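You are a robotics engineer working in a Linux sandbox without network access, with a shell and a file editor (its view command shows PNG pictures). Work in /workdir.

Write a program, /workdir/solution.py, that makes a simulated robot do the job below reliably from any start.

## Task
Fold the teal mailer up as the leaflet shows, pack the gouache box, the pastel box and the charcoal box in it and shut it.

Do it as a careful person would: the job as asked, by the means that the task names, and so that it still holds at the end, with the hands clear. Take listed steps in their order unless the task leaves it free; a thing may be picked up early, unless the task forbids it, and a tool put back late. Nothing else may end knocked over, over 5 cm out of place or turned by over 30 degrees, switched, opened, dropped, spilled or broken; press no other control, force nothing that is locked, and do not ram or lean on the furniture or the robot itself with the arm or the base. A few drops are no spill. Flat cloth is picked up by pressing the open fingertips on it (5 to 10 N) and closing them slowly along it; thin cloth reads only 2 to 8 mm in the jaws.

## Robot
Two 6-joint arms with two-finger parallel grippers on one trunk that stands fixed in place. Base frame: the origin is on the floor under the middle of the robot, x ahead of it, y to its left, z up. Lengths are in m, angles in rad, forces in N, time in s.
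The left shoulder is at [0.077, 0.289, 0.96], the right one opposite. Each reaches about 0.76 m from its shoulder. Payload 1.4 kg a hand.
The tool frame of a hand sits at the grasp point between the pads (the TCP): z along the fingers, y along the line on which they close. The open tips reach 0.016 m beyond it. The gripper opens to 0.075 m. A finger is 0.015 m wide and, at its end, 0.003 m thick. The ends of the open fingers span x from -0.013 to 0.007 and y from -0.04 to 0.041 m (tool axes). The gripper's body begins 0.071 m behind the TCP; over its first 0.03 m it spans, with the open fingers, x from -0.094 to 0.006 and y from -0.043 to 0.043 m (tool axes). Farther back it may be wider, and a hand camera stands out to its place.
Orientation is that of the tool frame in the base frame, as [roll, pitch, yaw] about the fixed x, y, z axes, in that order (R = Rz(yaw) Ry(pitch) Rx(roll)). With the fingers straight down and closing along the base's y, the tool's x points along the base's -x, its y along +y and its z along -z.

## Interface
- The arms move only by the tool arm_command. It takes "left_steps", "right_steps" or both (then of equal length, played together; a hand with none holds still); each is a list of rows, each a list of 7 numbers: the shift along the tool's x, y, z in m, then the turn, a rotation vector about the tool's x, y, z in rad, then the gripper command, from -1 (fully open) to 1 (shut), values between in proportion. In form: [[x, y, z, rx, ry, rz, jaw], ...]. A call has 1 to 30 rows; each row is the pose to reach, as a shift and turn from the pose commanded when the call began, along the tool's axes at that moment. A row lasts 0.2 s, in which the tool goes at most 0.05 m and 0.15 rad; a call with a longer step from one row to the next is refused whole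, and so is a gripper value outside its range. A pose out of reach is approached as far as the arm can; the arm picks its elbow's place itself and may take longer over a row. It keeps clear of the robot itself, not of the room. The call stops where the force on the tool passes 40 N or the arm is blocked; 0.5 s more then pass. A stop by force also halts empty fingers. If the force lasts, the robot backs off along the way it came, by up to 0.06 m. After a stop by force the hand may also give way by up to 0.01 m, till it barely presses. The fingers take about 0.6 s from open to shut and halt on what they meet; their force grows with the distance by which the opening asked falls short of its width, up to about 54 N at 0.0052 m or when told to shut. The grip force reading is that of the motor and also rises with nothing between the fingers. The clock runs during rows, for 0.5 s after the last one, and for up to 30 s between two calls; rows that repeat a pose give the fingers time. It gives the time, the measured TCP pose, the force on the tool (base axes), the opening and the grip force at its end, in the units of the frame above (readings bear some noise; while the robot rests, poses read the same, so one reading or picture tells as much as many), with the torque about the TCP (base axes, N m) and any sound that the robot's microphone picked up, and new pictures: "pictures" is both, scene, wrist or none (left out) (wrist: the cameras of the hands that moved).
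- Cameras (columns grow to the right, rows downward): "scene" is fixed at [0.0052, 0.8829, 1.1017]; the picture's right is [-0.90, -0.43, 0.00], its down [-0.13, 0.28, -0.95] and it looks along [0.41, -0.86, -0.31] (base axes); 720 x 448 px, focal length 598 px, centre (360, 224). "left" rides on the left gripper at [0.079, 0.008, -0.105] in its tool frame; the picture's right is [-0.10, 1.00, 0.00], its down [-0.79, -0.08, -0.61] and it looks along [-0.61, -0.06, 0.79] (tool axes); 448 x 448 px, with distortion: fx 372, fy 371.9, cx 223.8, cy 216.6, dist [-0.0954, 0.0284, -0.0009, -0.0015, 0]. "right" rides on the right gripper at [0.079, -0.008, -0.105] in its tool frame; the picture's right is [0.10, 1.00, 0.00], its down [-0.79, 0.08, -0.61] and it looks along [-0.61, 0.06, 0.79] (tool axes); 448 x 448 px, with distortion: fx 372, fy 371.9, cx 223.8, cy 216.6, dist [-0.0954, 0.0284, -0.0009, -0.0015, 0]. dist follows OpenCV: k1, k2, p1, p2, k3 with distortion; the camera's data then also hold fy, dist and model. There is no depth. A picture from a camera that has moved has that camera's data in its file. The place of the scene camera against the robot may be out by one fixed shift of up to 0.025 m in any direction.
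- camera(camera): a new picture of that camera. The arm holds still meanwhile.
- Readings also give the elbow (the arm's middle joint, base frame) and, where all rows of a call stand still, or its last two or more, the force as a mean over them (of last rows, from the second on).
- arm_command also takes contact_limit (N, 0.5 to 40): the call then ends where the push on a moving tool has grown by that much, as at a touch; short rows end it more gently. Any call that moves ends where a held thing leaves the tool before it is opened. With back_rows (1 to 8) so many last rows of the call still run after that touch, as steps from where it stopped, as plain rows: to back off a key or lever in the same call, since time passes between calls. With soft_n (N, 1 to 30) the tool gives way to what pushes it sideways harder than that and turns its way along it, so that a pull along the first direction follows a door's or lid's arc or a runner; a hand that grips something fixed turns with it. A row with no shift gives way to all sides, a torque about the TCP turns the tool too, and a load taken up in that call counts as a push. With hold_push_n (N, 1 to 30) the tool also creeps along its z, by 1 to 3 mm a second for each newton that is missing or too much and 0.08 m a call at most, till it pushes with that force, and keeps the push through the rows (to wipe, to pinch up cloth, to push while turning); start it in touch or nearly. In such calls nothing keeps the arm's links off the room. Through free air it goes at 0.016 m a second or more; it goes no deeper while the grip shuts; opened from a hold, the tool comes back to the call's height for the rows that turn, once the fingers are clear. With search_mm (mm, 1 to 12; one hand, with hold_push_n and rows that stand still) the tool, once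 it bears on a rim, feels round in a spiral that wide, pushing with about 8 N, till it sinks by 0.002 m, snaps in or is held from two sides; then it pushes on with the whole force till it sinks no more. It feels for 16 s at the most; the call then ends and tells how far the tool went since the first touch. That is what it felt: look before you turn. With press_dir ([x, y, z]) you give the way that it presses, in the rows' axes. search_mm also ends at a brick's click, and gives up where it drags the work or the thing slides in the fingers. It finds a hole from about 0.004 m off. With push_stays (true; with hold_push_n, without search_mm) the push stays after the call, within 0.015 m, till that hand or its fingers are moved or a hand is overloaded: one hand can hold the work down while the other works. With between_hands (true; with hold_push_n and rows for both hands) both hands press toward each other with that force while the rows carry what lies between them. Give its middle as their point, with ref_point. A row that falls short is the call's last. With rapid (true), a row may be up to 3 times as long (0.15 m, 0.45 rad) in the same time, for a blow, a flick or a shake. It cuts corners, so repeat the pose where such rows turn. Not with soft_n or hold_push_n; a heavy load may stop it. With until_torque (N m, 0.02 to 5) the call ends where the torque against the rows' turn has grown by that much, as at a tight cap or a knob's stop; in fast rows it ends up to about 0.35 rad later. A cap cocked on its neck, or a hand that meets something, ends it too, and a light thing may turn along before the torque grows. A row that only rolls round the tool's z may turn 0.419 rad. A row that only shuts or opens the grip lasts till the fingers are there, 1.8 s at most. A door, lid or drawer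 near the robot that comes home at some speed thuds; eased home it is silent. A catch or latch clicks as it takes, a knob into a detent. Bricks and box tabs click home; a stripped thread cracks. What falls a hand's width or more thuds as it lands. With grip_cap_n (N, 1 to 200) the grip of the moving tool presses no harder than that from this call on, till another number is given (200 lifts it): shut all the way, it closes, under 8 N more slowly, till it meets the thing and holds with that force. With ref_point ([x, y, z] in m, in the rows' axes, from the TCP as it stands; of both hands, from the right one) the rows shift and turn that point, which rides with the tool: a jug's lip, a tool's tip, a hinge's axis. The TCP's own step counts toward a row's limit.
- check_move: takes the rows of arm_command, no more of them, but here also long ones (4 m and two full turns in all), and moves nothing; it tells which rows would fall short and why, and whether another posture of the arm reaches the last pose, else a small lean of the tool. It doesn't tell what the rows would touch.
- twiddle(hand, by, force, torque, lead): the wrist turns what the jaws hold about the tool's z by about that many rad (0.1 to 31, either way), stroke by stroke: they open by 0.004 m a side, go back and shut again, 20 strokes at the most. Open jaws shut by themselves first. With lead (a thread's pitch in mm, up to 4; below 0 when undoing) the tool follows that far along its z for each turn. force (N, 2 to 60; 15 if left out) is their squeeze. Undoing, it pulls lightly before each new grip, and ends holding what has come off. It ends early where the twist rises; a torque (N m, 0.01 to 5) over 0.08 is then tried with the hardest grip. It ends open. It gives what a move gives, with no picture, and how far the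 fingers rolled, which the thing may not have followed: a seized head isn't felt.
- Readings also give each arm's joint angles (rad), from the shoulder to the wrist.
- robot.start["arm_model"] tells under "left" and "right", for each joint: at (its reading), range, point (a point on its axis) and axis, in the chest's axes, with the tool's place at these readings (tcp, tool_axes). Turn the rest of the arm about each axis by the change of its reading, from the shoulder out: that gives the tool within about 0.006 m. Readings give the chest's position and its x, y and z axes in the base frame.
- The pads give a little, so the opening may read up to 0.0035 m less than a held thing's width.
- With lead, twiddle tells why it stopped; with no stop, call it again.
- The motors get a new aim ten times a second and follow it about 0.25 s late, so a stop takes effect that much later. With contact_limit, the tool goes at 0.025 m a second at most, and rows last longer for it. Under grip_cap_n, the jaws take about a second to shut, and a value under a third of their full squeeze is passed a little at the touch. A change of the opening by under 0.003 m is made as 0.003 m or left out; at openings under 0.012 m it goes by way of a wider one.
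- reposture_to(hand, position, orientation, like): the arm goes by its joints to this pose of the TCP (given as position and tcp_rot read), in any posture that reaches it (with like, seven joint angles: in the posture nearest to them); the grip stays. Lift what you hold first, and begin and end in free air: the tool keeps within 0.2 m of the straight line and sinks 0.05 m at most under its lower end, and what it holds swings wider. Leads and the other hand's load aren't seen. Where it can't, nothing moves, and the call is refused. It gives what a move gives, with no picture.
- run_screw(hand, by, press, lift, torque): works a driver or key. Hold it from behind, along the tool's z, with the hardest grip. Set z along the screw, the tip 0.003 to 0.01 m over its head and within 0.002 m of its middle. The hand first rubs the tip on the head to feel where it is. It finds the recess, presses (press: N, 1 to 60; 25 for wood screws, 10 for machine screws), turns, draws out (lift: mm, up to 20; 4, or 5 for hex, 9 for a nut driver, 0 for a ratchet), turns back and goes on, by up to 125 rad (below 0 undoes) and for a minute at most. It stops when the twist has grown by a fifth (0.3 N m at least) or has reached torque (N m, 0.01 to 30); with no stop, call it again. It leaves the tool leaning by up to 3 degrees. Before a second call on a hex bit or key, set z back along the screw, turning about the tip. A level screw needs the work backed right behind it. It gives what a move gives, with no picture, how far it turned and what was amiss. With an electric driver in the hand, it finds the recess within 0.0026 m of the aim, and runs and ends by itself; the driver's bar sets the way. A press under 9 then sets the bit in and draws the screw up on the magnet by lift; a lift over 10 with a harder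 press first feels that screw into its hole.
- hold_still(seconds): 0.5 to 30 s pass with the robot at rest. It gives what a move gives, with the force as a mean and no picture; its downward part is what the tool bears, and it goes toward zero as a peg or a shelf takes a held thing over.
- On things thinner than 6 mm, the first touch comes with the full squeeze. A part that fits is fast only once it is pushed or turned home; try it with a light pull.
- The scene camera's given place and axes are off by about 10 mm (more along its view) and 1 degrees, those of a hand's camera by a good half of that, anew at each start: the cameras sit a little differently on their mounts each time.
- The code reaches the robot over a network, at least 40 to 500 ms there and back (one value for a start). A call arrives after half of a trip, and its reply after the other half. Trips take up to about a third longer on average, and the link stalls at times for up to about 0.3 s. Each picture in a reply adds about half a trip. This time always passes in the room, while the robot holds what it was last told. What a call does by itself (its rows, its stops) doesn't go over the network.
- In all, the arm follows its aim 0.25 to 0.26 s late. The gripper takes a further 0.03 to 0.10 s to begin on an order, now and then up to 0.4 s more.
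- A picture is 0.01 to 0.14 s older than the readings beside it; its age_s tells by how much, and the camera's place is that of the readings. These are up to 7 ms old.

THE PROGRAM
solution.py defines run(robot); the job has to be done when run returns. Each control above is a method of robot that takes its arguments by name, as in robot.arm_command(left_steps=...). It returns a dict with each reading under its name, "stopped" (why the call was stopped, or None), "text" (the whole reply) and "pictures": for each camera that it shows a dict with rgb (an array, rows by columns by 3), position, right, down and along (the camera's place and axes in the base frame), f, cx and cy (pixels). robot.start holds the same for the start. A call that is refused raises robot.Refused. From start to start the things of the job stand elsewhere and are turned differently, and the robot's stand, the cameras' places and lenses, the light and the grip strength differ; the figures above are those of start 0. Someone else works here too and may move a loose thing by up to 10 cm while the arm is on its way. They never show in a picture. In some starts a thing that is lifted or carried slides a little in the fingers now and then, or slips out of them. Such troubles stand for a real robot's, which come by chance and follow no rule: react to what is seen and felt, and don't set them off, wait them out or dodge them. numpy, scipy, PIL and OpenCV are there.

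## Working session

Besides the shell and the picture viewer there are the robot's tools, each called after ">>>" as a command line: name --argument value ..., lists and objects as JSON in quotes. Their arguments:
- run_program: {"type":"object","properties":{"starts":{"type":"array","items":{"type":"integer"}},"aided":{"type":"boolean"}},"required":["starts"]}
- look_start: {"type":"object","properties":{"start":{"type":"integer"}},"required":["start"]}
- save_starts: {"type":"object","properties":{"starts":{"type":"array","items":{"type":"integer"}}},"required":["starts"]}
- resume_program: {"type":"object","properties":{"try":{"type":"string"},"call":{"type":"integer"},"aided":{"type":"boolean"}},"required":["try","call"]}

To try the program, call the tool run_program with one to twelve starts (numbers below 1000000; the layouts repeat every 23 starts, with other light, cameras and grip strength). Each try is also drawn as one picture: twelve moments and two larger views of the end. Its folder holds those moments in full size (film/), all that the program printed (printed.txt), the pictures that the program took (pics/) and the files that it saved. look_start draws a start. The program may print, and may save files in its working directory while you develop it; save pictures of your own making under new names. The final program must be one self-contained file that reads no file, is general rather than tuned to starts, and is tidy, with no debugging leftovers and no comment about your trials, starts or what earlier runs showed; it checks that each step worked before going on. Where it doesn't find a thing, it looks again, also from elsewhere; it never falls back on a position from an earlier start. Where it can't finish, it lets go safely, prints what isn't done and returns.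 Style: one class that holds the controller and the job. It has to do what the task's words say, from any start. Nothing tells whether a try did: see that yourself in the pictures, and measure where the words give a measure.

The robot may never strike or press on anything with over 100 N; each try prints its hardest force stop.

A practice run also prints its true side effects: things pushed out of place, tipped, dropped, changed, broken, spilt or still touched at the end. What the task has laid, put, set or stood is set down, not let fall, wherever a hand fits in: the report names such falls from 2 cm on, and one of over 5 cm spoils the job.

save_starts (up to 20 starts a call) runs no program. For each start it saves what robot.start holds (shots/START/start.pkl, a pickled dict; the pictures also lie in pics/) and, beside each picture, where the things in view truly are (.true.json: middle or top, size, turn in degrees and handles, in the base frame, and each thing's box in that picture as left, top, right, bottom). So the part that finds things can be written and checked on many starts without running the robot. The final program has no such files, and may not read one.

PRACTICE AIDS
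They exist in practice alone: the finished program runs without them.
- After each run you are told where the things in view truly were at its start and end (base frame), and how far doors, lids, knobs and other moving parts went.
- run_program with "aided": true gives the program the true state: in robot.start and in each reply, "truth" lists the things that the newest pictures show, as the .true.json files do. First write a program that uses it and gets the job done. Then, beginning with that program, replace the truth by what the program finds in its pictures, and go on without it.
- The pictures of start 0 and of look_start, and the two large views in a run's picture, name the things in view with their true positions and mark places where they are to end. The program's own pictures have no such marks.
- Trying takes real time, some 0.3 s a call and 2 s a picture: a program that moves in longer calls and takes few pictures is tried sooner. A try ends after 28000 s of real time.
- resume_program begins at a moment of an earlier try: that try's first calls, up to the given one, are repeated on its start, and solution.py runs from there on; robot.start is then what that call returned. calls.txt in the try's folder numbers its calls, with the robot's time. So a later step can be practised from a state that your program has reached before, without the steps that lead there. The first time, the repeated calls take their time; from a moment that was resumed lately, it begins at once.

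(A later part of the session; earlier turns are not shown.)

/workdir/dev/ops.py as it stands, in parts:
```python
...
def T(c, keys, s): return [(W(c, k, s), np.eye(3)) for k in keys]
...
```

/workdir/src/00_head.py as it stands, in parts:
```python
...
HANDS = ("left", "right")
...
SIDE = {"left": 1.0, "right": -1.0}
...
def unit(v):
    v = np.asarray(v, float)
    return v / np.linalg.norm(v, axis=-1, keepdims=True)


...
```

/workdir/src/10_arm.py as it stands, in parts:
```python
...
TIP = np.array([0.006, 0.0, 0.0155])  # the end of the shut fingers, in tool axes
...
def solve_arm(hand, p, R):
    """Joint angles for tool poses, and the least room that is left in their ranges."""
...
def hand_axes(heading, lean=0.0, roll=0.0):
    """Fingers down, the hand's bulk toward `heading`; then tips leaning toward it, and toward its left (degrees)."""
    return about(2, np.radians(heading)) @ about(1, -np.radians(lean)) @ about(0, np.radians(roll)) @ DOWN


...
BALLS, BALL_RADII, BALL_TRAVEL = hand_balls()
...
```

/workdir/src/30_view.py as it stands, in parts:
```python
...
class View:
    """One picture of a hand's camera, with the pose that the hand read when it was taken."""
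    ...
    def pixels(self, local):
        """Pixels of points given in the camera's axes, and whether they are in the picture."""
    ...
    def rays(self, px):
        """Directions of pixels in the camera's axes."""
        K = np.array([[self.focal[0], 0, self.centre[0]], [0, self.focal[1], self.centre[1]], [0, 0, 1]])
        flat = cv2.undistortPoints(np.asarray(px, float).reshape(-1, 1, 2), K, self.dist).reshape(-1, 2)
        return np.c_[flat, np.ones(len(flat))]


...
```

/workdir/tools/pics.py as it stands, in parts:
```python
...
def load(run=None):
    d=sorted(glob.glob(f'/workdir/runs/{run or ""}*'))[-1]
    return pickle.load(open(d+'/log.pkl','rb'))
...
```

View /workdir/view/a.png

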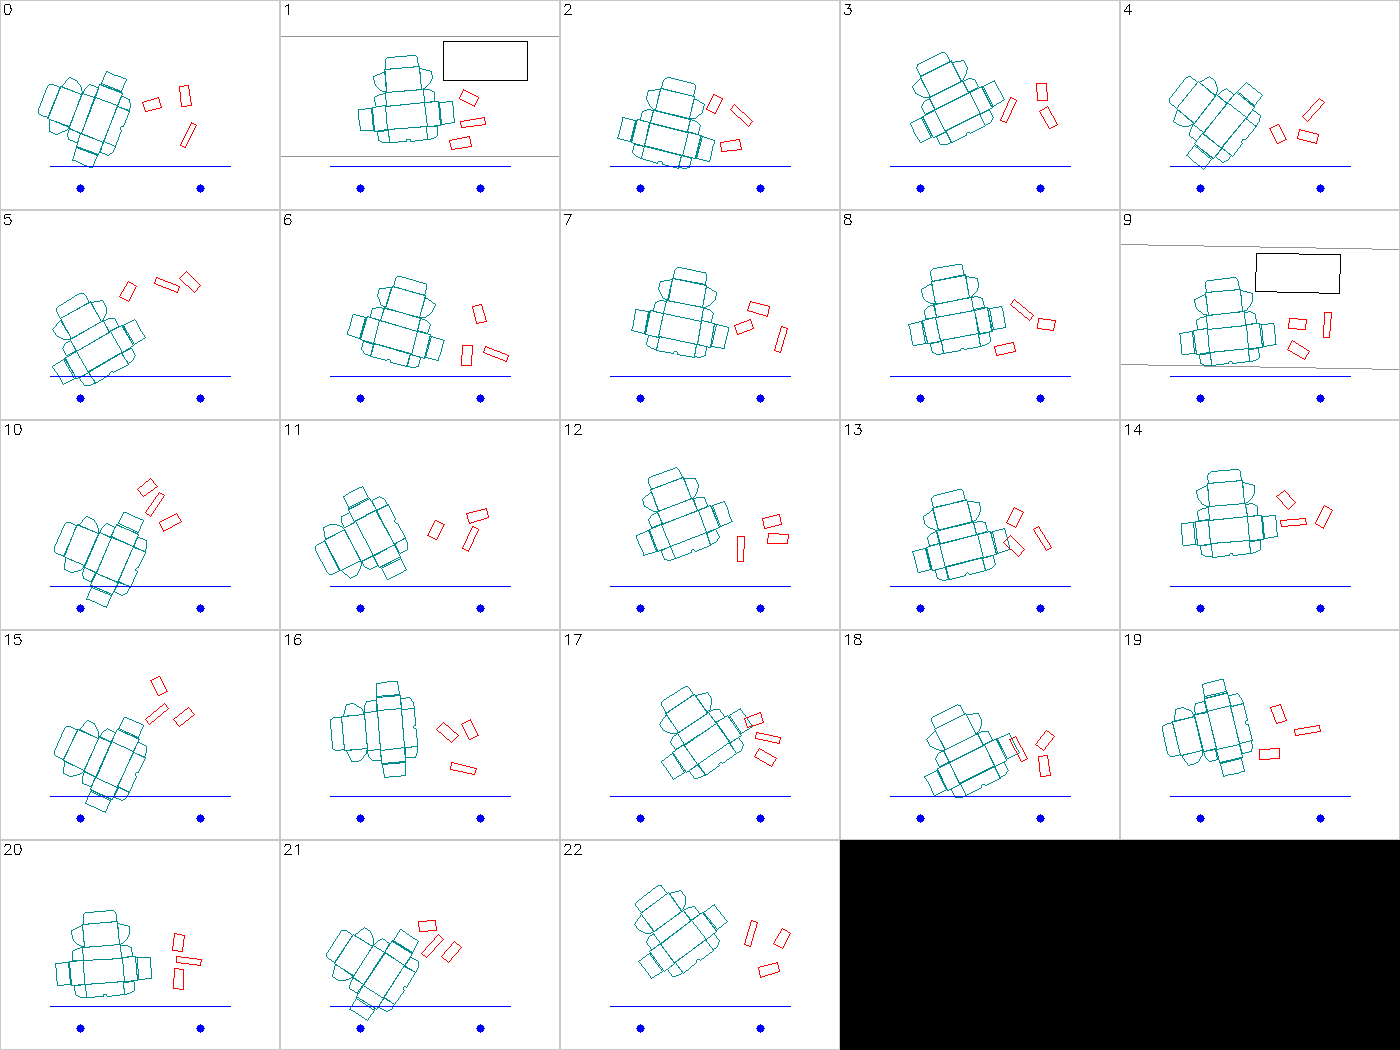

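View /workdir/start0/pics/000_scene.png

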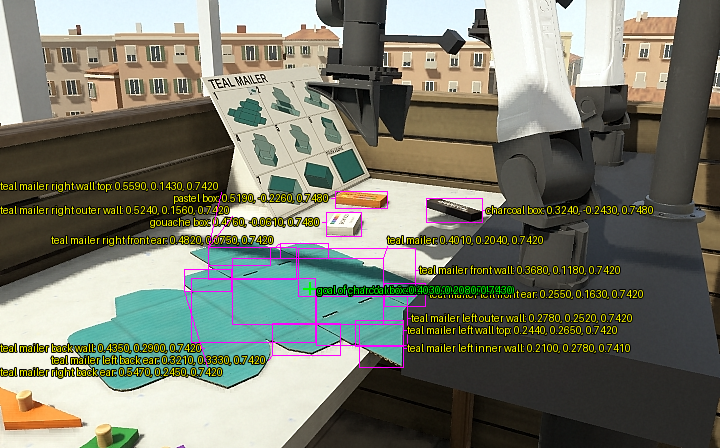

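```bash
cd /workdir && cat > tools/s0.py <<'E'
import sys; sys.path.insert(0,'tools'); from lib2 import *
for n in range(23):
    s=pickle.load(open(f'shots/{n}/start.pkl','rb')); T={}
    for f in glob.glob(f'shots/{n}/pics/*.true.json'):
        for t in json.load(open(f))['things']: T[t['name']]=t
    b=''
    for k in ('gouache box','pastel box','charcoal box'):
        t=T[k]; d=np.array(t['centre'][:2])-(.06,-.3); b+=f" {np.hypot(*d):.2f}/{(t['yaw']-math.degrees(math.atan2(d[1],d[0]))+90)%180-90:4.0f}"
    print(n,np.round(s['left_position'],2),np.round(s['right_position'],2),np.round(s['pictures']['scene']['position'],2),round(s['pictures']['left']['f']),round(s['pictures']['scene']['f']),b, np.round(s['chest position'],3))
print(s.keys())
E
python3 tools/s0.py; cat tools/mont.py
```

```text
0 [0.31 0.11 0.96] [ 0.27 -0.46  1.02] [0.01 0.88 1.1 ] 372 598  0.48/  76 0.46/  -3 0.27/ -38 [0.   0.   0.96]
1 [0.27 0.03 0.97] [ 0.38 -0.25  0.95] [ 0.23 -0.87  1.19] 372 615  0.45/  55 0.24/  76 0.33/ -88 [0.   0.   0.96]
2 [0.31 0.12 0.99] [ 0.31 -0.12  0.99] [0.05 0.82 1.15] 372 572  0.48/ -52 0.26/  62 0.37/  33 [0.   0.   0.96]
3 [0.26 0.09 1.01] [ 0.23 -0.49  1.  ] [0.15 0.71 1.23] 372 483  0.48/   3 0.35/  37 0.42/ -47 [ 0.   -0.    0.96]
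4 [0.3  0.14 0.99] [ 0.35 -0.18  0.96] [ 0.22 -0.86  1.27] 372 615  0.34/  -9 0.26/  62 0.39/ -47 [-0.    0.    0.96]
5 [0.33 0.22 0.96] [ 0.28 -0.44  0.99] [ 0.43 -0.84  1.13] 372 615  0.64/ -64 0.58/  40 0.59/  53 [-0.    0.    0.96]
6 [0.27 0.02 0.96] [ 0.33 -0.22  0.96] [-0.02 -0.81  1.22] 372 615  0.42/  13 0.22/ -20 0.23/  88 [0.   0.   0.96]
7 [0.27 0.05 0.96] [ 0.34 -0.31  0.98] [0.09 0.74 1.08] 372 580  0.36/ -82 0.45/  73 0.31/   4 [ 0.   -0.    0.96]
8 [0.32 0.08 0.95] [ 0.24 -0.49  1.02] [-0.46  1.28  1.15] 372 615  0.37/  86 0.30/  67 0.45/  37 [ 0.   -0.    0.96]
9 [0.27 0.06 1.  ] [ 0.34 -0.19  0.96] [0.03 0.76 1.14] 372 538  0.39/  71 0.26/  35 0.37/   2 [-0.    0.    0.96]
10 [0.31 0.13 0.98] [ 0.31 -0.12  0.96] [ 0.65 -0.74  1.13] 372 615  0.66/ -75 0.45/ -81 0.57/ -58 [0.   0.   0.96]
11 [0.31 0.11 0.96] [ 0.31 -0.12  0.96] [0.04 0.9  1.23] 372 515  0.45/ -55 0.46/ -75 0.35/ -33 [ 0.   -0.    0.96]
12 [0.27 0.04 0.99] [ 0.29 -0.27  1.03] [0.01 0.63 1.16] 372 539  0.44/ -68 0.36/ -76 0.31/ -19 [ 0.   -0.    0.96]
13 [0.27 0.05 1.  ] [ 0.33 -0.26  0.95] [-0.11  1.02  1.28] 372 615  0.47/ -42 0.34/  23 0.35/  34 [-0.    0.    0.96]
14 [0.31 0.13 0.97] [ 0.25 -0.48  1.02] [-0.27 -1.43  1.45] 372 615  0.57/  25 0.46/ -23 0.45/  77 [-0.   -0.    0.96]
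15 [0.32 0.11 0.95] [ 0.29 -0.16  0.99] [ 0.65 -0.75  1.2 ] 372 615  0.69/  12 0.51/ -61 0.56/ -74 [ 0.   -0.    0.96]
16 [0.31 0.12 0.99] [ 0.25 -0.47  1.03] [-0.13  0.76  1.08] 372 615  0.44/  21 0.46/  28 0.26/  58 [-0.    0.    0.96]
17 [0.27 0.03 0.95] [ 0.37 -0.37  0.95] [0.19 0.65 1.07] 372 554  0.49/ -75 0.30/  64 0.40/  85 [0.   0.   0.96]
18 [0.27 0.04 0.98] [ 0.31 -0.24  0.95] [0.03 0.66 1.19] 372 613  0.39/ -34 0.26/  11 0.36/  11 [-0.   -0.    0.96]
19 [0.29 0.16 1.01] [ 0.27 -0.45  1.03] [-0.16  1.11  1.19] 372 615  0.56/  -2 0.41/  56 0.44/ -89 [-0.   -0.    0.96]
20 [0.31 0.12 0.95] [ 0.31 -0.11  0.95] [ 0.03 -0.73  1.21] 372 615  0.44/ -22 0.27/ -26 0.34/  74 [ 0.   -0.    0.96]
21 [0.33 0.22 0.95] [ 0.32 -0.09  0.95] [ 0.49 -1.04  1.32] 372 615  0.57/  66 0.41/ -60 0.47/ -73 [0.   0.   0.96]
22 [0.27 0.06 0.98] [ 0.3  -0.26  0.95] [ 0.07 -0.77  1.18] 372 615  0.46/ -15 0.29/ -66 0.47/ -21 [-0.    0.    0.96]
dict_keys(['stopped', 'text', 'time', 'left_position', 'left_tcp_rot', 'left_ft_force', 'left_wrist_torque', 'left_gripper_width', 'left_grasp_force', 'left_joint angles', 'left_elbow', 'right_position', 'right_tcp_rot', 'right_ft_force', 'right_wrist_torque', 'right_gripper_width', 'right_grasp_force', 'right_joint angles', 'right_elbow', 'chest position', 'chest axes', 'pictures', 'arm_model'])
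import sys, cv2, numpy as np
def mont(files, out, cols, scale=1.0, labels=None):
    ims=[cv2.imread(f) if isinstance(f,str) else f for f in files]
    h=max(i.shape[0] for i in ims); w=max(i.shape[1] for i in ims)
    rows=(len(ims)+cols-1)//cols
    M=np.zeros((rows*h,cols*w,3),np.uint8)
    for k,i in enumerate(ims):
        i=i.copy()
        if labels: cv2.putText(i,str(labels[k]),(5,22),cv2.FONT_HERSHEY_SIMPLEX,0.7,(0,0,255),2)
        M[k//cols*h:k//cols*h+i.shape[0],k%cols*w:k%cols*w+i.shape[1]]=i
    if scale!=1: M=cv2.resize(M,None,fx=scale,fy=scale,interpolation=cv2.INTER_AREA if scale<1 else cv2.INTER_CUBIC)
    cv2.imwrite(out,M)
if __name__=='__main__':
    out=sys.argv[1]; cols=int(sys.argv[2]); sc=float(sys.argv[3]); fs=sys.argv[4:]
    mont(fs,out,cols,sc,[f.split('/')[-1][:-4] for f in fs])
```

```bash
cd /workdir && cat > tools/sv0.py <<'E'
import sys; sys.path.insert(0,'tools'); from lib2 import *
import itertools
s=pickle.load(open('shots/0/start.pkl','rb'))
V={}
for h in HANDS:
    p,R=np.array(s[h+'_position']),Rotation.from_euler('xyz',s[h+'_tcp_rot']).as_matrix()
    v=View(h,s['pictures'][h],p,R,.075); V[h]=(v,R.T@(v.place-p),R.T@v.axes)
def mask(v,eye,axes,B,r):
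    g=np.stack(np.meshgrid(np.arange(2,448,4.),np.arange(2,448,4.)),-1).reshape(-1,2)
    d=unit(v.rays(g))@axes.T; to=B-eye; t=d@to.T
    return ((t>0)&((to*to).sum(1)-t*t<r*r)).any(1).reshape(112,112)
ims=[]
for h in HANDS:
    v,e,a=V[h]; m=mask(v,e,a,(BALLS+BALL_TRAVEL*.075)[:-3],BALL_RADII[:-3]+.002); V[h]+=(m,)
    im=v.rgb.copy(); M=cv2.resize(m.astype(np.uint8),(448,448)); cv2.drawContours(im,cv2.findContours(M,1,1)[0],-1,(255,0,0),1); ims.append(im)
cv2.imwrite('view/a.png',np.hstack(ims)[...,::-1])
X,Y=np.meshgrid(np.arange(.18,.78,.02),np.arange(-.6,.66,.02)); G=np.c_[X.ravel(),Y.ravel(),np.full(X.size,.74)]
C=[]
for h in HANDS:
    v,e,a,m=V[h]
    for x,y,z,hd,ln in itertools.product((.26,.3,.34,.38),(.0,.1,.2,.3,.4),(.98,1.02,1.06,1.1),range(-90,91,30),(0,15,30,45)):
        R=hand_axes(hd*SIDE[h],ln); p=np.array([x,y*SIDE[h],z])-R@TIP
        if solve_arm(h,p,R)[1]<.15: continue
        L=(G-p-R@e)@(R@a); px,ok=v.pixels(L); i=np.clip(px/4,0,111).astype(int); ok&=~m[i[:,1],i[:,0]]&(np.linalg.norm(L,axis=1)<.7)
        C.append(((h,x,y,z,hd,ln),ok))
print(len(C)); seen=np.zeros(len(G))
idx={c[0]:c[1] for c in C}
for k in range(6):
    def both(c): 
        o=idx.get(('right',)+c[0][1:]); return c[1]|o if o is not None else c[1]*0
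    b=max((c for c in C if c[0][0]=='left'),key=lambda c:(both(c)*.15**seen).sum()); seen+=both(b); print(b[0],(seen>0).mean())
for r in seen.reshape(X.shape).T[::-2]: print(''.join(str(int(a)) for a in r[::-1]))
E
python3 tools/sv0.py
```

```text
1536
('left', 0.26, 0.2, 0.98, 30, 15) 0.5622119815668203
('left', 0.3, 0.0, 0.98, -60, 15) 0.7547363031233999
('left', 0.26, 0.4, 0.98, 30, 0) 0.8975934459805428
('left', 0.38, 0.3, 1.02, 0, 30) 0.9646697388632872
('left', 0.3, 0.1, 0.98, -60, 15) 0.9902713773681515
('left', 0.26, 0.3, 0.98, 60, 15) 0.9984639016897081
001111112112111111111222123221111111223212221111111112112111111
012222233322212222242222333333211123333322223222222122233322222
112222223433332222332222234333221233334332222332222333343222222
122222334443334322344222334433222233443332213432234333444332221
222233333443444435444222333344222224433332224445344443443333322
222233333345444455554322433344331334433342234555644445433334222
222223343345544566555443344444222224444433445566654455433432222
332222222444434455554333444443222223444443334555554344442222222
333333223344454555555333333333222223333333335555554544433223333
223333334433455555555333333333222223333333355555555543344333333
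112233344444555555554433333333222223333333344555555554444433322
222123333334344454444433333322221222233333344445544444333333112
111122233333333332333222222222211122222222223332333333333322221
222222222343444423222222222222111112222222222233334444332222222
122222333335442222222222222221111111222222222222222444333332222
111222222222322222222222222211111111122222222222222232222322221
```

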